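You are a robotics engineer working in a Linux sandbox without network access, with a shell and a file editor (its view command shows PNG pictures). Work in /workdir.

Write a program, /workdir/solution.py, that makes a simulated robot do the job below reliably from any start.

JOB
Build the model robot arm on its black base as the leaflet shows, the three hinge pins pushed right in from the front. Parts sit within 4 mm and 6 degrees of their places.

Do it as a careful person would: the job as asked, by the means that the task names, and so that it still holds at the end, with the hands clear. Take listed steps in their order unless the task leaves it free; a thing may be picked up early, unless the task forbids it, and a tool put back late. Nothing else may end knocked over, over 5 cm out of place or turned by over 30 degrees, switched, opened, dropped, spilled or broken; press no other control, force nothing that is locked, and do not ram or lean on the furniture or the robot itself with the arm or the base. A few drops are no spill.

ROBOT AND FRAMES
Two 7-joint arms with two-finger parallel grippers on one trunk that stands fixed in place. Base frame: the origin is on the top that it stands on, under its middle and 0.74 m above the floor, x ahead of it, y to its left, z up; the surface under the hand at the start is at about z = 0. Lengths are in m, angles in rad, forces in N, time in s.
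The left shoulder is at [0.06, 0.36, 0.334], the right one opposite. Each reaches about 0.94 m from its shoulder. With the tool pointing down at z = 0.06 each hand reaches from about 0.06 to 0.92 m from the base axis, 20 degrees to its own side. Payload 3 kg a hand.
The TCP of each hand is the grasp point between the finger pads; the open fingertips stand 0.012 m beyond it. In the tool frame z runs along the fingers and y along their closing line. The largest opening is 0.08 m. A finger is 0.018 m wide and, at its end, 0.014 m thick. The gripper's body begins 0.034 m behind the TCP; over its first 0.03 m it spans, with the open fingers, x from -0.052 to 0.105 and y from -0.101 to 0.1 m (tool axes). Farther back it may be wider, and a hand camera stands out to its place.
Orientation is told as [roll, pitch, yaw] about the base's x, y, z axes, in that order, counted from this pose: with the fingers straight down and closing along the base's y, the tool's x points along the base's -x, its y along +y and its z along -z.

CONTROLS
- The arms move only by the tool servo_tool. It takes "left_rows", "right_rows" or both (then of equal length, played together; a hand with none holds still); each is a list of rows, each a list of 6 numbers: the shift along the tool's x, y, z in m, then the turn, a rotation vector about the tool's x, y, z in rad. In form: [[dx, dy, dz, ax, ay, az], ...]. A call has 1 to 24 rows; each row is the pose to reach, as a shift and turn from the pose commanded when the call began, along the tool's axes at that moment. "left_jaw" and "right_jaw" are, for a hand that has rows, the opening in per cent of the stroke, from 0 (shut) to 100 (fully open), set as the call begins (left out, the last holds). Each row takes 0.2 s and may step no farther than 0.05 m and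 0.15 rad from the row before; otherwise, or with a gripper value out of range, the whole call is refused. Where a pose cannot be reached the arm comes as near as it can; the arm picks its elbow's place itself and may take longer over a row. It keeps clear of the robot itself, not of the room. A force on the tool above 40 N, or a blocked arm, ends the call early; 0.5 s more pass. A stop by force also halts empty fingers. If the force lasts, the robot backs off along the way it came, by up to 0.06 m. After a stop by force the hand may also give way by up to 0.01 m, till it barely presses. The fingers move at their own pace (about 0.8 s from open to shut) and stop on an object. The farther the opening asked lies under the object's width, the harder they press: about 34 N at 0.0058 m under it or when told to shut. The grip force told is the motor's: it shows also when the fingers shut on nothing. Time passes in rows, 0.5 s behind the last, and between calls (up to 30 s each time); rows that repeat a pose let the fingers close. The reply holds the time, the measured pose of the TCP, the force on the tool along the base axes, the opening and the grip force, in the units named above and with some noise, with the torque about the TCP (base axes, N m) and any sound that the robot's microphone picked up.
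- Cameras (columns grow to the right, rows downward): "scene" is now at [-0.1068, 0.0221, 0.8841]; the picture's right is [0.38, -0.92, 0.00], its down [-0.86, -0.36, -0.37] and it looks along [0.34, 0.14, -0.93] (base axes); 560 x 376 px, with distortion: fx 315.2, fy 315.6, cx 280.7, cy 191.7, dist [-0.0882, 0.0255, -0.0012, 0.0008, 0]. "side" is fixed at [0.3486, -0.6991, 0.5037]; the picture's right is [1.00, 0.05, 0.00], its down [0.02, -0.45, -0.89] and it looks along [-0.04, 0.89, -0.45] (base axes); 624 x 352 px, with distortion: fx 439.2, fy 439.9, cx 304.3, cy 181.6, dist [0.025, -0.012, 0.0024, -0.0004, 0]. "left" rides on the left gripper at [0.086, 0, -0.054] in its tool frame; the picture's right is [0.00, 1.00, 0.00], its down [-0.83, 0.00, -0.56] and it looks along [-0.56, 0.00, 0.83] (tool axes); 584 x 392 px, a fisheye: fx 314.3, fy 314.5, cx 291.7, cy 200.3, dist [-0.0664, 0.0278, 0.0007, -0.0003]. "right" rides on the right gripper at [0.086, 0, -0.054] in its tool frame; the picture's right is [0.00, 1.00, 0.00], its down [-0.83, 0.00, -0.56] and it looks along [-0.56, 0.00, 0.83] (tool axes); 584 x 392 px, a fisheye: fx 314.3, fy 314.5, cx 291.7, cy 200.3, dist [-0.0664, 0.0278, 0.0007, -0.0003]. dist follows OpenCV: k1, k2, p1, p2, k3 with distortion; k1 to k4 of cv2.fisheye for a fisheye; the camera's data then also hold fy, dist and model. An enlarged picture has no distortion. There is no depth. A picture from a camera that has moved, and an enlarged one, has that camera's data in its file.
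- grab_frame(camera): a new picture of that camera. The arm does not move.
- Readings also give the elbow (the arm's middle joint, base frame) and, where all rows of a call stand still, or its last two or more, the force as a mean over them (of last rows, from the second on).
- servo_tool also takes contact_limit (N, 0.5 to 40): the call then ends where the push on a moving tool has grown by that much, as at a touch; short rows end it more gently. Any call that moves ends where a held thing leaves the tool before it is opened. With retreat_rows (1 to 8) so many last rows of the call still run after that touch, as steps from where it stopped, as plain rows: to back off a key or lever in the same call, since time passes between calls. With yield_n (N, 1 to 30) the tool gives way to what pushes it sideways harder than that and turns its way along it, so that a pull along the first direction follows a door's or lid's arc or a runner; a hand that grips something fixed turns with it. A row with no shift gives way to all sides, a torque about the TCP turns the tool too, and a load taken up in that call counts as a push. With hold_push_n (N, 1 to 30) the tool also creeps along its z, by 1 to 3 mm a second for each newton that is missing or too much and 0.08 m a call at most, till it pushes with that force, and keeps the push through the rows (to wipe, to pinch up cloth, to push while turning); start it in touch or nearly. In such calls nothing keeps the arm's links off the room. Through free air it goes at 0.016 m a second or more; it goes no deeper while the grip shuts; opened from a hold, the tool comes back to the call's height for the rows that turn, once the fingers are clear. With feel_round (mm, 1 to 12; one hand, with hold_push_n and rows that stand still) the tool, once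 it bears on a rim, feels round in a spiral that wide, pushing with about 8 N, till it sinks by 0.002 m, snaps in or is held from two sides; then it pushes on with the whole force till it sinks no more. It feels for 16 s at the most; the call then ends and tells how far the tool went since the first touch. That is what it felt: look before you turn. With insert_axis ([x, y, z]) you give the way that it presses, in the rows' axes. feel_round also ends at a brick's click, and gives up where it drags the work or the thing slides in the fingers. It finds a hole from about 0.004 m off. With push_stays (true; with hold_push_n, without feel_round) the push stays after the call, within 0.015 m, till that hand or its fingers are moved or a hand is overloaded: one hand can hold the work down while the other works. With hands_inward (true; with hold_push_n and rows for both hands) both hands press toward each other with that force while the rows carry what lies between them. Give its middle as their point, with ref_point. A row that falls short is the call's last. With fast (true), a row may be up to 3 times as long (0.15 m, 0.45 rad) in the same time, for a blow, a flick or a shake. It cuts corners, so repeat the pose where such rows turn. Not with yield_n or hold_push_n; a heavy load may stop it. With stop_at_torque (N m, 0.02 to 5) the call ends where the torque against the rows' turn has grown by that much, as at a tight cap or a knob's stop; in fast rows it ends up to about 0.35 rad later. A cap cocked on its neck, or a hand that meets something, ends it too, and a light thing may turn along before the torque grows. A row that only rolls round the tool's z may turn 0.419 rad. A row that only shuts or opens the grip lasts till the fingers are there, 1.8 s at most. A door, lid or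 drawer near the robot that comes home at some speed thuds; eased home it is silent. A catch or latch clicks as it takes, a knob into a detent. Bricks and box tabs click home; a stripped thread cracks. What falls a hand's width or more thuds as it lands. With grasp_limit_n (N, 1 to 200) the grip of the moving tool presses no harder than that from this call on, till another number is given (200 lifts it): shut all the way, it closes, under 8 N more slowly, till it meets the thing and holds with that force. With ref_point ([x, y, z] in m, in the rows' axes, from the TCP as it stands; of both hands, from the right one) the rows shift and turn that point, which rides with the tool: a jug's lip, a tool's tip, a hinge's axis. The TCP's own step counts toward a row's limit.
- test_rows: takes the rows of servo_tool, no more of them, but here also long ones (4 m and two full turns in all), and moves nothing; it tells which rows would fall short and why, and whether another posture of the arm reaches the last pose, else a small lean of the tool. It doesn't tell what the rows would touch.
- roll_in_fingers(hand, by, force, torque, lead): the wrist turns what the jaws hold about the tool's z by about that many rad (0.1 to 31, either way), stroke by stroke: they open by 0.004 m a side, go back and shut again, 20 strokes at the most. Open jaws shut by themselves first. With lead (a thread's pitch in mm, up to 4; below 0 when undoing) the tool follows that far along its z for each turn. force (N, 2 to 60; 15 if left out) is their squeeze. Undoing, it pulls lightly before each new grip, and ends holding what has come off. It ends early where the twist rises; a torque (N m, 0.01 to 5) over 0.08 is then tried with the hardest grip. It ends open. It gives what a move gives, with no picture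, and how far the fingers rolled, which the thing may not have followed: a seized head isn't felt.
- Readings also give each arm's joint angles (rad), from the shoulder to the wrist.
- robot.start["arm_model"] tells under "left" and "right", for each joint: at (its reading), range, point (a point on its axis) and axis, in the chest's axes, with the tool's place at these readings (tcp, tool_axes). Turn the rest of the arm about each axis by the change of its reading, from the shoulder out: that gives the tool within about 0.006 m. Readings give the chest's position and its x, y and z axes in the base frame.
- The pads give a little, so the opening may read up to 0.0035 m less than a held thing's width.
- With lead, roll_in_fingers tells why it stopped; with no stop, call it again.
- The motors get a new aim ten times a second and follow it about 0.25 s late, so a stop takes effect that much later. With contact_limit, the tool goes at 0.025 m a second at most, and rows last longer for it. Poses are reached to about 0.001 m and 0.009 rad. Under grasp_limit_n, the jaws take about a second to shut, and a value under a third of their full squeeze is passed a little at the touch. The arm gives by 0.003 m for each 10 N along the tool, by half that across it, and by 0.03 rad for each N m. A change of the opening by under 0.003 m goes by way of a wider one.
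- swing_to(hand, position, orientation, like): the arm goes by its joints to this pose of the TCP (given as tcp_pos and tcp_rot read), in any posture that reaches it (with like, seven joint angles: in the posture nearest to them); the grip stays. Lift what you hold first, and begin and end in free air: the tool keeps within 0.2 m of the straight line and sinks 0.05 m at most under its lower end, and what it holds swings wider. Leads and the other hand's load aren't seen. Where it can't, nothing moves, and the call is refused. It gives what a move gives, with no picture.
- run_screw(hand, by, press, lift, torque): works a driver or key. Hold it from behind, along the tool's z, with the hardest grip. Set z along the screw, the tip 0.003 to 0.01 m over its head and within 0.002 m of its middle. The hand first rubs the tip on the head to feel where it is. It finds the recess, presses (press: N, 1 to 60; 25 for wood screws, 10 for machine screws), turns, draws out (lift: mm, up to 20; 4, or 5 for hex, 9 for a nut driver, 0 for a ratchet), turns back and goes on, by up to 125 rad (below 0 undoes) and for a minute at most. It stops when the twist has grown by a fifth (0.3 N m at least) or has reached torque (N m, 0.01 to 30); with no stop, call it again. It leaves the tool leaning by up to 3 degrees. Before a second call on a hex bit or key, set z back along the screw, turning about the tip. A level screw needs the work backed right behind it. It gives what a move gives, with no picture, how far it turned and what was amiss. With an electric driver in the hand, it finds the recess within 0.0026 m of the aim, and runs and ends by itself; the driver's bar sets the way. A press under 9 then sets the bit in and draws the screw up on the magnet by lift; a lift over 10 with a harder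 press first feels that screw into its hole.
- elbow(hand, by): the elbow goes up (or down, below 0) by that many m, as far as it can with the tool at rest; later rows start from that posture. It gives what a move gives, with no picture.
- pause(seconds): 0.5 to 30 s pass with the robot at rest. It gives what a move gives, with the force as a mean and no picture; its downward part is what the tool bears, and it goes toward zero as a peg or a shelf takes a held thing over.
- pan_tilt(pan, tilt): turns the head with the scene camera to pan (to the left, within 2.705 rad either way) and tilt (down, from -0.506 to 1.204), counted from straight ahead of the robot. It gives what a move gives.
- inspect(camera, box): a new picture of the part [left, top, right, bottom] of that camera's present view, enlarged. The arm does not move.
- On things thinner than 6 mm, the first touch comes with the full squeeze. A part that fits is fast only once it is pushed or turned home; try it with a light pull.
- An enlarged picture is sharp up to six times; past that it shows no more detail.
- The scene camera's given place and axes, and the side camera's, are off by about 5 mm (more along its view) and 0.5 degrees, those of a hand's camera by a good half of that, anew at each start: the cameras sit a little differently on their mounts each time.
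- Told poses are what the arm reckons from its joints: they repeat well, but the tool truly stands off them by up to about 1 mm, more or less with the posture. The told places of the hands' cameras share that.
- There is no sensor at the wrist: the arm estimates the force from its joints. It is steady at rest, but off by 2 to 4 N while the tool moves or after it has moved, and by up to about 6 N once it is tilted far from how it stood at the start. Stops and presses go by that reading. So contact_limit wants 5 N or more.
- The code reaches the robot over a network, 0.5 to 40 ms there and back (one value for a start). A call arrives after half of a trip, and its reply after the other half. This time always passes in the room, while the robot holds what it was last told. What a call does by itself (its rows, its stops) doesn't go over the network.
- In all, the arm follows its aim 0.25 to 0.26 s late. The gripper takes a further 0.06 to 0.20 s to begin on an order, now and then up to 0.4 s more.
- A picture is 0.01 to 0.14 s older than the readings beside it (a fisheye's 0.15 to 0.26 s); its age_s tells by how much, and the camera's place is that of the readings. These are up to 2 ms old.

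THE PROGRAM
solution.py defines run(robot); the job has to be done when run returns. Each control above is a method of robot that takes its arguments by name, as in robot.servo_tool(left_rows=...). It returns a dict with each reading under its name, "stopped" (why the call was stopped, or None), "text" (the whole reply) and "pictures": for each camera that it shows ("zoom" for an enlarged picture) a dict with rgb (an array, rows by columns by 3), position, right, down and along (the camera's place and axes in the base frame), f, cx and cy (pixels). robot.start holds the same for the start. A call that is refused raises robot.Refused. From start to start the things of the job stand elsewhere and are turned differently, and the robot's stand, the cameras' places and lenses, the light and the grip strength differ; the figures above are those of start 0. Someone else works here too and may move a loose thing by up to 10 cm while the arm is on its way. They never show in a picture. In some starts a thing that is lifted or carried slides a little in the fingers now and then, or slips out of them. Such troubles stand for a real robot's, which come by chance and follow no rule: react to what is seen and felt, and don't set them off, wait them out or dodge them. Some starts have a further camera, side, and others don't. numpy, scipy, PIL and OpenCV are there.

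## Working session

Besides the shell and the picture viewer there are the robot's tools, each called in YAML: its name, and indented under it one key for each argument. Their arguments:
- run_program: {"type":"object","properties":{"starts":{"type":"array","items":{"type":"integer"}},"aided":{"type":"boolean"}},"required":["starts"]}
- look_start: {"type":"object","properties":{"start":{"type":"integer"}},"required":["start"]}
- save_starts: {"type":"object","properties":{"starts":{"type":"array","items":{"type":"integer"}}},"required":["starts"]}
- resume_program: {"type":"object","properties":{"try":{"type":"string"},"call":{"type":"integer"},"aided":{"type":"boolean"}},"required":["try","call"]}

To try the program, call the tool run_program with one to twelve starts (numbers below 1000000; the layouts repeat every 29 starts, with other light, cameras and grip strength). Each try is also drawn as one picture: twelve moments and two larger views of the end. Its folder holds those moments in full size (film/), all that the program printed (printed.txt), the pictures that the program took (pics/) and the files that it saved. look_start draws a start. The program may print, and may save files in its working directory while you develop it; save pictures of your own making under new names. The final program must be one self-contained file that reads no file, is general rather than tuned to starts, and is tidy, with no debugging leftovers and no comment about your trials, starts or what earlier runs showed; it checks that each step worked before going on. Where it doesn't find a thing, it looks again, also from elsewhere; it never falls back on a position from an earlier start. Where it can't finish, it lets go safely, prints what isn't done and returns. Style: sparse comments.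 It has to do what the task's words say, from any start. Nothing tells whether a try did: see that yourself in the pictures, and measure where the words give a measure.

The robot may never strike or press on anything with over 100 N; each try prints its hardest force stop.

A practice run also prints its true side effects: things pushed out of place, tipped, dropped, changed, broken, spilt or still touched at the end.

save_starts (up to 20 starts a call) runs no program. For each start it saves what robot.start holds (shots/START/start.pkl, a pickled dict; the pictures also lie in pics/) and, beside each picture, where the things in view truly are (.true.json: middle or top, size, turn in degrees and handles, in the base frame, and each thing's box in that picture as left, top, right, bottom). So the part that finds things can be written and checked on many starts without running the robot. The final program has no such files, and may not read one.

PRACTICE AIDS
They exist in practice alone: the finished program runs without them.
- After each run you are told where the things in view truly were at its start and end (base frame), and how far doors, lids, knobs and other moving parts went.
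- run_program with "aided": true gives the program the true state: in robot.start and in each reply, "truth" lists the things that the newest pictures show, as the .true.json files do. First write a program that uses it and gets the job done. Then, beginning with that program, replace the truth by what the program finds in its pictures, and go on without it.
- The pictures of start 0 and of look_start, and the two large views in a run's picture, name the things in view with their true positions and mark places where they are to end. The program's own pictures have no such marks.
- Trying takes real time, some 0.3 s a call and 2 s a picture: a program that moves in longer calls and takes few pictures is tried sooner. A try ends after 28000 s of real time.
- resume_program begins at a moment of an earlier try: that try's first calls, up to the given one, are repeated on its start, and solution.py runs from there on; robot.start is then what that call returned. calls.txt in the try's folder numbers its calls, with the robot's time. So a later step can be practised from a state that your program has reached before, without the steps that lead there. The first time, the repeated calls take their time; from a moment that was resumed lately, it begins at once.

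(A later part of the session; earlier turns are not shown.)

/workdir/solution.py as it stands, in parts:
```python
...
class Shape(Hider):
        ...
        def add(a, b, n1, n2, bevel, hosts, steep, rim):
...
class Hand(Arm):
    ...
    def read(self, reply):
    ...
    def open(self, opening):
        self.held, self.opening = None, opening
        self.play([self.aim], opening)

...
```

```bash
cd /workdir && cat src/h_bench.py
```

```text
# ---------------------------------------------------------------- moving about the bench

PARKED = np.array([0, -0.3, 0, 1.8, 0, 1.64, 0])
HAND_CAMERA, OTHER_CAMERA, SCENE_CAMERA = spread(0.4, 0.08), spread(1.5, 0.2), spread(6, 0.5)
LOOKOUTS = ((0.24, 0.6, 0.62), (0.2, -0.15, 0.5), (0.42, 0.2, 0.55), (0.1, 0.15, 0.5), (0.42, -0.35, 0.55),
            (0.05, 0.7, 0.55), (0.05, -0.6, 0.55))


class Bench:
    """The robot, what is known of the things round it, and safe ways to move and to look."""

    def __init__(self, robot):
        self.robot = robot
        self.hands = [Hand(robot, name) for name in ("left", "right")]
        self.scene = Camera(robot, "scene")
        self.parts, self.refuted, self.surveyed = [], [], False
        x, y = Table.CELLS[..., 0], Table.CELLS[..., 1]
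        self.table = Table(np.where(x > 0.4, 0.27, 0.1))

    def other(self, hand):
        return self.hands[hand is self.hands[0]]

    def standing(self, *without):
        return [p for p in self.parts if p not in without and not any(p is hand.held for hand in self.hands)]

    @property
    def base(self):
        return next(p for p in self.parts if p.kind is BASE)

    def with_riders(self, part):
        """The part and all that is fitted to it."""
        riders = [p for p in self.parts if p.step and p.step.host is part.kind and (part.step or part.kind is BASE)]
        return [part] + [p for rider in riders for p in self.with_riders(rider)]

    def shift(self, part, T):
        change = T @ inv(part.T)
        for p in self.with_riders(part):
            p.T = change @ p.T

    def space(self, hand, *reserved):
        other = self.other(hand)
        return Space(hand, Obstacles(self.table, placed(self.standing())),
                     np.vstack([other.filled(other.q, other.gear), *reserved]))

    def swings(self, hand, goal):
        """Tries to bring the arm to a posture; tells whether it got there."""
        space = self.space(hand)
        for margin in (22, 14, 7, 3) * (abs(goal - hand.q).max() > 0.02):
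            try:
                for q in space.route(hand.q, goal, hand.gear, margin * MM, hand.wake) or ():
                    hand.swing(q)
            except self.robot.Refused as refusal:
                note("refused", refusal, hand.name, hand.q.round(3).tolist(), q.round(3).tolist(), self.other(hand).q.round(3).tolist(), hand.held and (hand.held.kind.name, hand.grip.T.round(4).tolist()))  # dev
                space.shy += 8 * MM
            if hand.stands_at(goal):
                break
        hand.stands_at(goal) or note("no route", hand.name, hand.q.round(3).tolist(), goal.round(3).tolist(), self.other(hand).q.round(3).tolist())  # dev
        return hand.stands_at(goal)

    def travel(self, hand, goal):
        if not self.swings(hand, goal):
            self.make_room(hand, hand.filled(np.linspace(hand.q, goal, 8), hand.gear, 40 * MM))
            if not self.swings(hand, goal):
                raise Mishap(f"no way for the {hand.name} arm")

    def park(self, hand, reserved):
        """Brings the arm up to where it leaves most room to the reserved balls; tells whether it could."""
        q = np.array([hand.q] + [PARKED + [angle, lean, 0, bend, 0, 0, 0] for angle in np.arange(-1.8, 1.9, 0.2)
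                                 for lean, bend in ((-0.3, -0.3), (0, 0), (0.55, -0.55))])
        gaps = between_balls(*hand.balls(q, hand.gear), reserved[:, :3], reserved[:, 3])
        costs = 5 * shortfall(gaps[:, 10:].min(1), 60 * MM) + 2 * shortfall(gaps[:, 2:10], 45 * MM).sum(1)
        costs[1:] += 0.3 + 8 * shortfall(self.space(hand).room(q[1:], hand.gear).min(1), 20 * MM)
        costs[0] += np.inf if hand.T[2, 3] < 0.42 else 0
        return any(self.swings(hand, q[k]) for k in np.argsort(costs + 0.15 * abs(q - hand.q).sum(1))[:3])

    def make_room(self, hand, reserved):
        """Parks the other arm, and this one before it if it shuts the other in."""
        other = self.other(hand)
        if not self.park(other, reserved) and not hand.way_out:
            self.park(hand, other.filled(other.q, other.gear))
            self.park(other, reserved)

    def hiders(self, *without):
        return ([(p.kind.shape, p.T) for p in self.parts if p not in without]
                + [(hand_shape(h.grip.width if h.held else h.width), h.T) for h in self.hands])

    def view(self, camera, points, parts, prior=HAND_CAMERA, border=8 * MM):
        picture = camera.zoom(points, border)
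        return View(picture, in_the_way(self.hiders(*parts), picture.eye, points), prior)

    def vantage(self, hand, middle, dislike, reserved=()):
        """The cost of the best posture for a look at middle, and that posture; dislike rates the camera's place."""
        space, other = self.space(hand, *reserved), self.other(hand)
        blockers = np.vstack([other.filled(other.q, other.gear[:0], 0.0), hand.column, np.array(MAST) * MM])
        options = []
        for e in np.arange(8, 90, 16) * DEG:
            for a in np.linspace(0, 2 * np.pi, int(20 * np.cos(e)) + 2)[1:]:
                way = rz(a) @ ry(-e) @ EX
                sight = middle + np.outer(np.linspace(0.04, 0.22, 10), way)
                if between_balls(sight, 0, blockers[:, :3], blockers[:, 3]).min() > 0 and self.table.room(*sight.T).min() > 5 * MM:
                    cost = dislike(sight[-1])
                    options += [(cost, sight[-1]), (cost + 0.25, middle + 0.31 * way)]
        best = (np.inf, None)
        for cost, eye in sorted(options, key=lambda option: option[0]):
            if cost + 0.3 > best[0]:
                break
            extra, q = aimed(space, eye, middle)
            best = min(best, (cost + extra, q), key=lambda b: b[0])
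        return best

    def observer(self, hands, middle, dislike, reserved=()):
        """Brings one of the hands to a good place for a look at middle; gives that hand, if one got there."""
        options = [(*self.vantage(hand, middle, dislike, reserved), hand) for hand in hands if not hand.held]
        for _, q, hand in sorted(options, key=lambda option: option[0]):
            note("  vantage", hand.name, _)  # dev
            if q is not None and self.swings(hand, q):
                hand.open(STROKE)
                return hand
        return None

    def cameras(self, parts):
        """The hands' cameras that have the parts in view as they stand."""
        points = np.vstack([part.corners for part in parts])
        return [hand.camera for hand in self.hands if hand.held is parts[0]
                or hand.camera.shows(points).mean() > 0.6 and np.linalg.norm(hand.camera.eye - points.mean(0)) < 0.42]

    def planned_view(self, eye, points, parts):
        middle = points.mean(0)
        size = np.linalg.norm(points - middle, axis=1).max() / np.linalg.norm(middle - eye)
        picture = Picture(np.zeros((580, 580, 0)), pose(swing_between(EZ, unit(middle - eye)), eye), 280 / size, (290, 290))
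        return View(picture, in_the_way(self.hiders(*parts), eye, points), OTHER_CAMERA)

    def sight(self, camera, low, high):
        balls, solids = [np.array(MAST[:-7]) * MM], []
        for hand in self.hands:
            own = hand.camera is camera
            balls.append(hand.filled(hand.q, hand.gear[:0 if own else None], 0.0))
            solids += [apply(hand.T, solid.corners) for solid in hand_shape(hand.width).solids if own]
        return Overview(camera, camera.overview(low, high), np.vstack(balls), solids)

    def sights(self):
        """Overviews of the table, one after another, from more and more places."""
        for hand in self.hands:
            self.travel(hand, PARKED)
        self.scene.turn(0.2, 1.17)
        yield self.sight(self.scene, (-0.08, -0.7), (0.88, 0.92))
        for x, y, z in LOOKOUTS:
            hand = self.hands[y < 0.1]
            eye = np.array([x + 0.04, y, z])
            self.make_room(hand, np.array([[*eye, 0.18]]))
            q = aimed(self.space(hand), eye, np.array([x, y, 0]))[1]
            if q is not None and self.swings(hand, q):
                hand.rest()
                yield self.sight(hand.camera, (max(x - 0.4, -0.1), y - 0.4), (x + 0.4, y + 0.4))

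    def lacking(self, kinds=KIT):
        return [kind for kind in kinds if sum(p.kind is kind for p in self.parts) < kind.count]

    def search(self, sights, least, kinds=KIT):
        """Adds the lacking parts that the sights show, the surest first."""
        hope = 0.86
        leads = {(kind, sight, fallen): (hope - 0.06 * fallen, None, None)
                 for kind in kinds for sight in sights for fallen in range(min(len(kind.stances), 2))}
        while lacking := self.lacking(kinds):
            kind, sight, fallen = key = max((key for key in leads if key[0] in lacking), key=lambda key: leads[key][0])
            belief, T, known = leads[key]
            if belief < least:
                return
            if known != len(self.parts):
                belief, T = sight.find(kind, self.parts, fallen, self.refuted)
                leads[key] = belief - 0.06 * fallen, T, len(self.parts)
                continue
            note("  found", kind.name, sight.camera.name, fallen, belief, apply(T, kind.shape.middle), heading(T) / DEG)  # dev
            self.parts.append(Part(kind, T))
            leads.update({(k, s, 0): (hope, None, None) for k, _ in kind.slots for s in sights})

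    def first_survey(self):
        for hand in self.hands:
            hand.move(shifted(hand.aim, np.clip(0.45 - hand.T[2, 3], 0, 0.15) * EZ), step=40 * MM)
        self.parts, more = [], self.sights()
        sights = [next(more)]
        self.table = Table(heights(sights, [], 0.1))
        sights += itertools.islice(more, 2)
        self.search(sights, 0.65, [BASE])
        if self.lacking([BASE]):
            sights += more
            self.search(sights, 0.6, [BASE])
        if self.lacking([BASE]):
            raise Mishap("the base is not to be seen")
        base = self.parts[0]
        self.table = Table(heights(sights, [base], 0.1))
        self.calibrate(base)
        for sight in sights:
            sight.realign()
        self.match_up(sights[:1], 14 * MM)
        self.search(sights, 0.72)
        self.match_up(sights, 5 * MM)
        self.complete(sights, more)
        self.table, self.surveyed = Table(heights(sights, self.parts, 0.06)), True
        keep_survey(self, sights)  # dev

    def match_up(self, sights, reach):
        """Fits all parts in all sights together, which also tells how the scene camera sits."""
        guesses = [Guess(p.kind.shape, p.T, spread(0.3, 0.1) if p.kind is BASE else ON_TABLE) for p in self.parts]
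        views = [View(s.picture, prior=SCENE_CAMERA if s.camera is self.scene else OTHER_CAMERA) for s in sights]
        fit(guesses, views, reach, 250)
        note("matched", [round(g.score(), 2) for g in guesses], [twist_to(v.start, v.picture.T, v.about) * 1e3 for v in views])  # dev
        for part, guess in zip(self.parts, guesses):
            part.T = guess.T
        self.scene.fix = inv(self.scene.told) @ views[0].picture.T @ inv(views[0].start) @ self.scene.told @ self.scene.fix
        sights[0].realign()

    def complete(self, sights, more):
        """Looks from more places while parts are lacking, and at last takes less sure sightings too."""
        while self.lacking((BASE, *PARTS)) and (sight := next(more, None)):
            self.forget_moved(sight)
            sights.append(sight)
            self.search([sight], 0.72)
        self.search(sights, 0.58)
        if self.lacking((BASE, *PARTS)):
            self.refuted = []
            self.search(sights, 0.58)

    def forget_moved(self, sight):
        """Drops the loose parts that are no longer there, and follows the model if it has been shifted."""
        for part in [p for p in self.standing() if p.kind in (BASE, *PARTS) and not p.step]:
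            if sight.misses(part, self.standing(part)):
                note("  gone", part.kind.name)  # dev
                if len(model := self.with_riders(part)) == 1:
                    self.parts.remove(part)
                elif (found := sight.find(BASE, self.standing(*model), False, []))[0] > 0.55:
                    self.shift(part, found[1])

    def survey(self):
        """Finds out what has moved, and where to."""
        more = self.sights()
        sights = [next(more)]
        self.forget_moved(sights[0])
        self.search(sights, 0.72, (BASE, *PARTS))
        self.complete(sights, more)
        keep_survey(self, sights)  # dev

    def calibrate(self, base):
        """Finds how the hands' cameras sit on their mounts, from views of the base all round."""
        sightings = []
        for hand in self.hands:
            self.make_room(hand, np.array([[*base.middle + h * EZ, 0.15] for h in (0.2, 0.35, 0.5)]))
            space, used = self.space(hand), []
            tools = [pose(rz(yaw) @ ry(-tilt) @ FINGERS_DOWN) for yaw in np.arange(24) * np.pi / 12 for tilt in (-0.5, -0.1, 0.4)]
            tools = np.array([shifted(T, base.middle - apply(T @ MOUNT, 0.2 * EZ)) for T in tools])
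            q, index = hand.solve(tools, 16)
            usable = space.room(q, hand.gear).min(1) > 20 * MM
            q, R = q[usable], tools[index[usable], :3, :3]
            for _ in range(4 if len(q) else 0):
                novelty = np.min([np.linalg.norm(R - S, axis=(1, 2)) for S in used] + [np.full(len(q), 2.0)], axis=0)
                k = np.argmin(posture_cost(hand, q) + 0.04 * abs(q - hand.q).sum(1) - novelty)
                used.append(R[k])
                if not self.swings(hand, q[k]):
                    continue
                hand.rest()
                view = self.view(hand.camera, base.corners, [base], FIXED)
                guess = fit([Guess(BASE.shape, base.T, spread(15, 4), base.middle)], [view], 20 * MM)
                note("calib", hand.name, guess.score(), guess.seen, twist_to(base.T, guess.T, base.middle) * 1e3)  # dev
                keep("calib", [guess], [view], hand=hand.T)  # dev
                if guess.score() > 0.6:
                    sightings.append((hand.camera, view.start, guess))
        cameras = [hand.camera for hand in self.hands]
        info, pull = block_diag(spread([50, 50, 0.5], [0.05, 0.05, 20]), *[spread(4, 0.4)] * 2), np.zeros(18)
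        for camera, T, guess in sightings:
            to_world = lever(base.middle - T[:3, 3]) @ np.kron(np.eye(2), T[:3, :3])
            J = np.hstack([np.eye(6)] + [-to_world * (camera is c) for c in cameras])
            weight = np.linalg.inv(np.linalg.inv(guess.info + spread(50, 20)) + np.linalg.inv(spread(0.4, 0.08)))
            info += J.T @ weight @ J
            pull += J.T @ weight @ twist_to(base.T, guess.T, base.middle)
        move, *fixes = np.linalg.solve(info, pull).reshape(3, 6)
        note("calibrated", move * 1e3, np.array(fixes) * 1e3, "sd", np.sqrt(np.diag(np.linalg.inv(info))) * 1e3)  # dev
        base.T = twisted(base.T, move, base.middle)
        for camera, fix in zip(cameras, fixes):
            camera.fix = camera.fix @ pose(turn(fix[3:]), fix[:3])


def aimed(space, eye, target):
    """The cost of the best posture that points the hand's camera from eye at target, and that posture."""
    hand, R = space.arm, swing_between(EZ, unit(target - eye))
    q = hand.solve([pose(R @ rz(roll), eye) @ inv(MOUNT) for roll in np.arange(12) * np.pi / 6], 12)[0]
    if not len(q):
        return np.inf, None
    room = space.room(q, hand.gear)
    outer = room[:, 10:].min(1)
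    costs = posture_cost(hand, q) + 0.05 * abs(q - hand.q).sum(1) + 2 * shortfall(outer, AMPLE)
    costs[(outer < 15 * MM) | (room.min(1) < 0)] = np.inf
    return (costs.min(), q[costs.argmin()]) if costs.min() < np.inf else (np.inf, None)


def in_the_way(hiders, eye, points):
    """Those of the hiders that come near the sight lines from eye to the points."""
    middle = points.mean(0)
    ray, size, near = middle - eye, np.linalg.norm(points - middle, axis=1).max(), []
    for shape, T in hiders:
        centre = apply(T, shape.middle) - eye
        if np.linalg.norm(centre - np.clip(centre @ ray / (ray @ ray), 0, 1) * ray) < shape.radius + size + 10 * MM:
            near.append((shape, T))
    return near
```

```bash
cd /workdir && cat src/i_planner.py src/k_job.py dev/hooks.py build.py dev/log.sh
```

```text
# ---------------------------------------------------------------- what to do next

DETOUR, EASY_FIT, HARD_FIT = 1.5, 3.0, 4.8
SITES = sorted(((0.3 + abs(angle) / 360 + shift / 200, angle * DEG, shift * MM * rz(way * np.pi / 4) @ EX)
                for angle in (0, -28, 28, -55, 55, -90, 90, -135, 135, 180) for shift in (0, 45, 90)
                for way in range(8 if shift else 1)), key=lambda site: site[0])[1:]


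class Planner(Bench):
    """Chooses hands and grips and, where no grip serves both ends, a place to set a part down and grip it anew."""

    def __init__(self, robot):
        super().__init__(robot)
        self.shy, self.sites, self.well_sited, self.put_off = SHY, [], None, set()

    def fitted(self, step):
        return next((p for p in self.parts if p.step is step), None)

    def undone(self):
        return [step for step in LEAFLET if not self.fitted(step)]

    def loose(self, kind):
        return [p for p in self.parts if p.kind is kind and not p.step]

    def host(self, step, parts=None):
        return next(p for p in parts or self.parts if p.kind is step.host and (p.step or p.kind is BASE))

    def goal(self, step, parts=None):
        return self.host(step, parts).T @ step.place

    def way(self, step, parts=None):
        return self.host(step, parts).T[:3, :3] @ step.way

    def supposing(self, **changes):
        trial = copy.copy(self)
        vars(trial).update(changes)
        return trial

    def ahead(self, due):
        """The parts as they will stand when a step is due."""
        parts, n = self.standing(), LEAFLET.index(due)
        for step in LEAFLET[:n]:
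            if not self.fitted(step):
                parts.append(Part(step.kind, self.goal(step, parts), step))
        return [p for p in parts if p.step or p.kind not in PARTS
                or any(p.kind is step.kind and p.due in (step, None) for step in LEAFLET[n:])]

    def spaces(self, parts, without):
        obstacles = Obstacles(self.table, placed([p for p in parts if p is not without]))
        return [Space(hand, obstacles, self.other(hand).column, self.shy) for hand in self.hands]

    def beginnings(self, part, parts, askew=False):
        """How a leg can begin: an arm's space, the visit that takes the part unless it is held, and the grips."""
        spaces = self.spaces(parts, part)
        return ([(space, (), [space.arm.grip]) for space in spaces if space.arm.held is part]
                or [(space, (Visit(space, part, part.outward, True, askew=askew),), None) for space in spaces])

    def fitting(self, space, step, parts, grips=None):
        outward = -self.way(step, parts) * (step.depth + 6 * MM)
        return Visit(space, Part(step.kind, self.goal(step, parts), step), outward, False, grips)

    def spots(self, part):
        """Free places on the table that are handy for one arm or the other, with their costs."""
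        cells = Table.CELLS[::5, ::5].reshape(-1, 3)
        things = Obstacles(None, placed(self.standing(part))).room(cells + 8 * MM * EZ, ample=0.2)
        room = np.minimum(things, self.table.field[0, ::5, ::5].ravel() * MM) - part.kind.shape.radius
        away = np.linalg.norm(cells - self.base.middle, axis=1)
        costs = 2 * shortfall(room, 80 * MM) + 6 * shortfall(away, 0.3) + 20 * shortfall(0.5, away)
        costs[(room < 10 * MM) | (cells[:, 0] < 0.12)] = np.inf
        spots = []
        for hand in self.hands * 2:
            handy = costs + ((np.linalg.norm((cells - hand.shoulder)[:, :2], axis=1) - 0.42) / 0.25) ** 2
            k = handy.argmin()
            if handy[k] < np.inf:
                spots.append((0.3 * costs[k], cells[k]))
                costs[np.linalg.norm(cells - cells[k], axis=1) < 0.1] = np.inf
        return spots

    def restings(self, part):
        """Poses in which the part can be left on the table, with their costs."""
        kind, out = part.kind, []
        for cost, spot in self.spots(part):
            for stance, T in enumerate(kind.stances):
                poses = headings(kind, stance) if apply(T, kind.shape.corners)[:, 2].min() < MM else []
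                out += [(cost + (stance > 0), Part(kind, shifted(T, spot - apply(T, kind.shape.middle) * [1, 1, 0])))
                        for T in poses[::1 + len(poses) // 13]]
        return out

    def direct(self, step, candidates, limit):
        parts = self.ahead(step)
        return cheapest([(0, [take + (self.fitting(space, step, parts, grips),)])
                         for part in candidates for space, take, grips in self.beginnings(part, parts)], limit)

    def detour(self, step, candidates, limit):
        """Sets a part down now where it can be gripped well when the step is due."""
        parts, options = self.ahead(step), []
        for part in candidates:
            beginnings = self.beginnings(part, self.standing(), True)
            fits = [self.fitting(space, step, parts) for space in self.spaces(parts, part)]
            for cost, resting in self.restings(part):
                firsts = [take + (Visit(space, resting, DOWN_TO_TABLE, False, grips),) for space, take, grips in beginnings]
                seconds = [(Visit(put.space, resting, UP, True), put) for put in fits]
                options += [(cost + DETOUR * (1 + part.moves), legs) for legs in itertools.product(firsts, seconds)]
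        return cheapest(options, limit)

    def chain(self, step, candidates, limit=14):
        """The cost and the transfers of the best way to fit one of the candidates."""
        direct = self.direct(step, candidates, min(limit, 9))
        if direct[0] < EASY_FIT:
            return direct
        return min(direct, self.detour(step, candidates, min(direct[0], limit)), key=lambda found: found[0])

    def move_to(self, part, restings):
        beginnings = self.beginnings(part, self.standing(), True)
        return cheapest([(cost, [take + (Visit(space, resting, DOWN_TO_TABLE, False, grips),)])
                         for cost, resting in restings for space, take, grips in beginnings], 14)[1]

    def aside(self, part):
        """Transfers that bring a part to a free place, if possible to one that suits its step."""
        if part.kind is BASE:
            return self.move_to(part, self.sites)
        steps = [step for step in self.undone() if step.kind is part.kind and part.due in (step, None)]
        return steps and self.detour(steps[-1], [part], 14)[1] or self.move_to(part, self.restings(part))

    def clearing(self, step, candidates):
        """Transfers that take a loose part out of the way of a step."""
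        marks = np.array([self.goal(step, self.ahead(step))[:3, 3]] + [p.middle for p in candidates])
        away = {p: np.linalg.norm(marks - p.middle, axis=1).min() for p in self.standing(*candidates)}
        near = sorted((p for p in away if p.kind in PARTS and not p.step and away[p] < 0.2), key=away.get)

        def works_without(parts):
            return self.supposing(parts=[p for p in self.parts if p not in parts]).chain(step, candidates)[1]

        if near and works_without(near):
            n = next(n for n in range(len(near)) if works_without(near[:n + 1]))
            return next(filter(None, map(self.aside, near[n::-1])), None)
        return None

    def trouble(self, T, steps, limit):
        """How hard the steps are with the base at T and no other loose part about; the hardest goes to the front."""
        total = 0.0
        for step in list(steps):
            trial = self.supposing(parts=[Part(BASE, T)] + [p for p in self.parts if p.kind in (RACK, PIN_REST, step.kind)])
            cost = trial.chain(step, trial.loose(step.kind), HARD_FIT + min(limit - total, 5))[0]
            total += np.clip(cost - HARD_FIT, 0, 5)
            if cost > HARD_FIT:
                steps.insert(0, steps.pop(steps.index(step)))
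            if total >= limit:
                break
        return total

    def resite(self):
        """Transfers that turn or shift the base, where a step would be too hard with it as it stands."""
        takeable = [part.kind for part in self.parts if part.kind in PARTS
                    and cheapest([(0, [take]) for _, take, _ in self.beginnings(part, [], True)], 9)[1]]
        base, steps = self.base, [step for step in LEAFLET if step.kind in takeable]
        others = Obstacles(self.table, placed(self.standing(base)))
        rim = BASE.shape.solids[0].skin(10 * MM) * [1, 1, 0] + 12 * MM * EZ
        self.sites, transfers = [(5, Part(BASE, base.T))], None
        least = self.trouble(base.T, steps, np.inf)
        note("  trouble", least, steps[0].title)  # dev
        for cost, angle, shift in SITES:
            site = Part(BASE, pose(rz(angle) @ base.T[:3, :3], base.T[:3, 3] + shift))
            if cost < least and others.room(apply(site.T, rim)).min() > 10 * MM:
                cost += self.trouble(site.T, steps, least - cost)
                if cost < least and (found := self.move_to(base, [(0, site)])):
                    note("  site", cost, angle / DEG, shift)  # dev
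                    least, transfers, self.sites = cost, found, [(0, site), self.sites[-1]]
        return transfers

    def prepare(self, step):
        """The transfers that lead to a step, if need be with less room to the robot's own body; marks its part."""
        loose = self.loose(step.kind)
        candidates = [p for p in loose if p.due is step] or [p for p in loose if not p.due] or loose
        for trial in (self.supposing(shy=shy) for shy in (SHY, 4 * MM, -4 * MM, -10 * MM) if candidates):
            cost, transfers = trial.chain(step, candidates)
            note("  plan", step.title, trial.shy / MM, cost, len(transfers or ()))  # dev
            if transfers:
                transfers[0].part.due = step
            if transfers := transfers or trial.clearing(step, candidates):
                return transfers
        self.put_off.add(step)
        return None

    def plan(self):
        """The next transfers; what has to be moved for any step is moved while the model is still low."""
        step, *later = self.undone()
        for part in (hand.held for hand in self.hands if hand.held):
            return part.kind is step.kind and self.chain(step, [part])[1] or self.aside(part)
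        if step is LEAFLET[0] and self.base is not self.well_sited:
            if transfers := self.resite():
                return transfers
            self.well_sited = self.base
        for ahead in [step, *later]:
            if ahead not in self.put_off and not any(p.due is ahead for p in self.parts):
                transfers = self.prepare(ahead)
                if transfers and not transfers[0].goal.step:
                    return transfers
        return self.prepare(step)


# ---------------------------------------------------------------- the job

UNLOCKED = [step for step in LEAFLET[1:] if step.level or all(later.host is not step.kind for later in LEAFLET)]


class Job(Handler):
    def advance(self):
        """Makes one transfer."""
        if self.lacking([BASE]):
            raise Mishap("the base is not to be seen")
        for part in self.standing():
            if not part.examined:
                self.examine(part)
        transfer, *_ = self.plan() or [None]
        if not transfer:
            raise Mishap(f"no way to fit the {self.undone()[0].title}")
        note("STEP", self.undone()[0].title, "|", transfer.part.kind.name, transfer.hand.name, "fit" if transfer.goal.step else "aside", transfer.take.T[:3, 2], transfer.put.T[:3, 2], "skew", transfer.take.skew, transfer.goal.middle)  # dev
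        if transfer.hand.held or self.pick(transfer):
            (self.insert if transfer.goal.step else self.set_down)(transfer)

    def review(self):
        """Checks all that may have worked loose, and again if something had to be pressed."""
        presses = -1
        while not self.undone() and presses < (presses := sum(part.presses for part in self.parts)):
            note("REVIEW")  # dev
            for step in UNLOCKED:
                self.confirm(step)

    def back_off(self):
        """Brings both hands into free air; a part that has left the fingers has to be found again."""
        for hand in self.hands:
            hand.rest()
            hand.shunned += [hand.reach.T] if hand.reach else []
            if not hand.holds:
                self.parts = [part for part in self.parts if part is not hand.held]
                hand.open(hand.opening)
            hand.back_out()

    def build(self):
        if self.surveyed:
            self.back_off()
            self.survey()
        else:
            self.first_survey()
        for _ in range(3 * len(LEAFLET)):
            self.review()
            if not self.undone():
                return
            self.advance()

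    def leave(self):
        """Puts down what is still held and parks both arms."""
        self.back_off()
        for hand in self.hands * 3:
            if hand.held and (transfers := self.aside(hand.held)):
                self.set_down(transfers[0])
        for hand in self.hands:
            if hand.held:
                above = hand.aim
                hand.play(straight(above, shifted(above, -above[2, 3] * EZ), 4 * MM), contact_limit=6)
                hand.open(min(hand.width + 12 * MM, STROKE))
                hand.move(above)
            self.travel(hand, PARKED)

    def persist(self, action, tries):
        for _ in range(tries):
            try:
                return action()
            except (Mishap, self.robot.Refused, np.linalg.LinAlgError) as mishap:
                note("MISHAP", mishap)  # dev
                print("Trying again:", mishap)


def run(robot):
    robot = Recorder(robot)  # dev
    job = Job(robot)
    job.persist(job.build, 12)
    job.persist(job.leave, 3)
    for step in LEAFLET:
        if not job.fitted(step) or not job.sits(step, 4, 6):
            print("Not done:", step.title)
    finale(job)  # dev
import pickle, time
np.set_printoptions(precision=2, suppress=True, linewidth=250)
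LAST = []
_T0 = time.process_time(); _N = [0]; _W0 = time.time(); _TRUTH = [[]]
def note(*a):
    with open("log.txt", "a") as f: print(f"{time.process_time()-_T0:3.0f}/{(time.time()-_W0)/60:.1f}", *[f"{x:.3f}" if isinstance(x, float) else str(x).replace("\n", "") for x in a], file=f)
def keep(tag, guesses, views, **more):
    _N[0] += 1
    names = {id(k.shape): k.name for k in KIT}
    rec = dict(tag=tag, guesses=[(names.get(id(g.shape)), g.start, g.T, g.prior, g.about) for g in guesses], more=more,
               views=[dict(rgb=cv2.imencode(".jpg", v.picture.rgb, [1, 97])[1], start=v.start, T=v.picture.T, f=v.picture.f, centre=v.picture.centre, prior=v.prior,
                           hiders=[(names.get(id(s), getattr(s, "width", None)), T) for s, T in v.hiders]) for v in views])
    with open("looks.pkl", "ab") as f: pickle.dump(rec, f)
    note("  kept", _N[0] - 1, tag)
_S = [0]
def keep_survey(job, sights):
    _S[0] += 1
    if _S[0] == 1: pickle.dump((heights(sights, job.parts, 0.06), [(p.kind.name, p.T) for p in job.parts]), open("map.pkl", "wb"))
    out = [dict(name=s.camera.name, rgb=cv2.imencode(".jpg", s.picture.rgb.clip(0, 255).round().astype(np.uint8), [1, 95])[1], blind=np.packbits(s.picture.blind), T=s.picture.T, f=s.picture.f, centre=s.picture.centre) for s in sights]
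    pickle.dump(dict(pics=out, parts=[(p.kind.name, p.T) for p in job.parts]), open(f"survey{_S[0]}.pkl", "wb"))
    note("survey", _S[0], len(sights), "lacking", [k.name for k in job.lacking()])
def wrong(*parts):
    e = []
    for p in parts:
        c = [np.array(t["centre"]) - p.middle for t in _TRUTH[0][:18] if t["name"].endswith(p.kind.name)]
        if not c: return ""
        e.append(min(c, key=np.linalg.norm) * 1e3)
    return "wrong %s" % np.round(e[0] - sum(e[1:]), 1)
def odd(reply):
    usual = ("time", "left_", "right_", "chest", "head", "left joints", "right joints", "stopped")
    return [l for l in reply["text"].splitlines() if not l.startswith(usual)] or ""
def dev_resume(robot):
    if "left" not in robot.start.get("pictures", {}):
        robot.start["pictures"] = {n: robot.grab_frame(camera=n)["pictures"][n] for n in ("left", "right", "scene")}
class Recorder:
    def __init__(self, robot):
        self.robot, self.Refused, self.start = robot, robot.Refused, robot.start
        self.save("start", {}, robot.start)
    def save(self, name, args, reply):
        if isinstance(reply, dict):
            reply = dict(reply, pictures={k: {a: b for a, b in v.items() if a != "rgb"} for k, v in (reply.get("pictures") or {}).items()})
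        with open("calls.pkl", "ab") as f: pickle.dump((name, args, reply), f)
    def __getattr__(self, name):
        def call(**args):
            try: reply = getattr(self.robot, name)(**args)
            except self.Refused as e: self.save(name, args, str(e)); raise
            if reply.get("truth"): _TRUTH[0] = reply["truth"] + _TRUTH[0][:40]
            self.save(name, args, reply); return reply
        return call
def finale(job):
    import resource
    note("END rss", resource.getrusage(resource.RUSAGE_SELF).ru_maxrss // 1024, "began", time.strftime("%H:%M", time.gmtime(_W0)))
    pickle.dump([(p.kind.name, p.step and p.step.title, p.T) for p in job.parts], open("end.pkl", "wb"))
import glob,sys
dev=len(sys.argv)>1
text=''.join(open(f).read() for f in sorted(glob.glob('/workdir/src/*.py')))
if dev: text+='\n\n'+open('/workdir/dev/hooks.py').read()+''.join(open(f).read() for f in sys.argv[2:])
else: text=''.join(l for l in text.splitlines(True) if not l.rstrip().endswith('# dev'))
compile(text,'solution.py','exec'); open('/workdir/solution.py','w').write(text); print(len(text.splitlines()),'lines')
#!/bin/bash
# dev/log.sh RUN_start [width] : short log
grep -hv "kept\|swing.* $\|calib \|found\|matched\|still\|starts\|play.*{} err.*w [0-9.]*  $\|_jaw.*w [0-9.]*  $\|: 10} err.*w [0-9.]*  $" /workdir/runs/$1*/log.txt | sed 's/  */ /g; s/contact_limit/cl/; s/stopped in row \([0-9]*\) (.* hand): the force on the tool changed.*/TOUCH \1/; s/\([0-9]\.[0-9]\)[0-9]\([] ]\)/\1\2/g' | cut -c1-${2:-170}
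```

```bash
cd /workdir && cat > dev/lint.py <<'EOF'
import ast,sys,builtins,dis,types,re
src=open('/workdir/solution.py').read()
tree=ast.parse(src)
code=compile(src,'solution.py','exec')
glob=set(dir(builtins))
for i in dis.get_instructions(code):
    if i.opname in('STORE_NAME','STORE_GLOBAL'): glob.add(i.argval)
used=set()
def walk(c):
    for i in dis.get_instructions(c):
        if i.opname in('LOAD_GLOBAL',):
            used.add(i.argval)
            if i.argval not in glob: print('undefined',i.argval,c.co_name,i.positions.lineno)
        if i.opname=='LOAD_NAME': used.add(i.argval)
    for k in c.co_consts:
        if isinstance(k,types.CodeType): walk(k)
walk(code)
print('unused globals',sorted(g for g in glob-set(dir(builtins))-used))
stored=set(); loaded={}
for n in ast.walk(tree):
    if isinstance(n,ast.Attribute):
        if isinstance(n.ctx,ast.Store): stored.add(n.attr)
        else: loaded.setdefault(n.attr,n.lineno)
    if isinstance(n,ast.ClassDef):
        for b in n.body:
            if isinstance(b,ast.FunctionDef): stored.add(b.name)
            if isinstance(b,ast.Assign):
                for t in ast.walk(b):
                    if isinstance(t,ast.Name) and isinstance(t.ctx,ast.Store): stored.add(t.id)
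import numpy as np, cv2, itertools, heapq
known=set(dir(np))|set(dir(np.ndarray))|set(dir(cv2))|set(dir(np.linalg))|set(dir(list))|set(dir(dict))|set(dir(set))|set(dir(itertools))|set(dir(heapq))|set(dir(str))
print('foreign attrs',{k:v for k,v in loaded.items() if k not in stored and k not in known})
print('unused attrs',sorted(s for s in stored if s not in loaded and not s.startswith('__')))
print('long lines',sum(len(l)>120 for l in src.splitlines() if not l.endswith('# dev')))
EOF
export OMP_NUM_THREADS=1 OPENBLAS_NUM_THREADS=1; python build.py dev && python dev/lint.py
```

```text
2606 lines
unused globals ['dev_resume', 'run']
foreign attrs {'cache': 1051, 'process_time': 2557, 'time': 2557, 'as_matrix': 1277, 'as_rotvec': 58, 'vertices': 120, 'equations': 121, 'simplices': 154, 'pan_tilt': 1294, 'inspect': 1314, 'as_euler': 1433, 'ru_maxrss': 2605, 'strftime': 2605, 'neighbors': 128, 'default_rng': 1000, 'from_matrix': 1277, 'servo_tool': 1386, 'pause': 1404, 'swing_to': 1435, 'gmtime': 2605, 'test_rows': 1379, 'getrusage': 2605, 'RUSAGE_SELF': 2605, 'at': 1165, 'grab_frame': 1327, 'from_euler': 1360, 'uniform': 1002}
unused attrs ['mouths']
long lines 33
```

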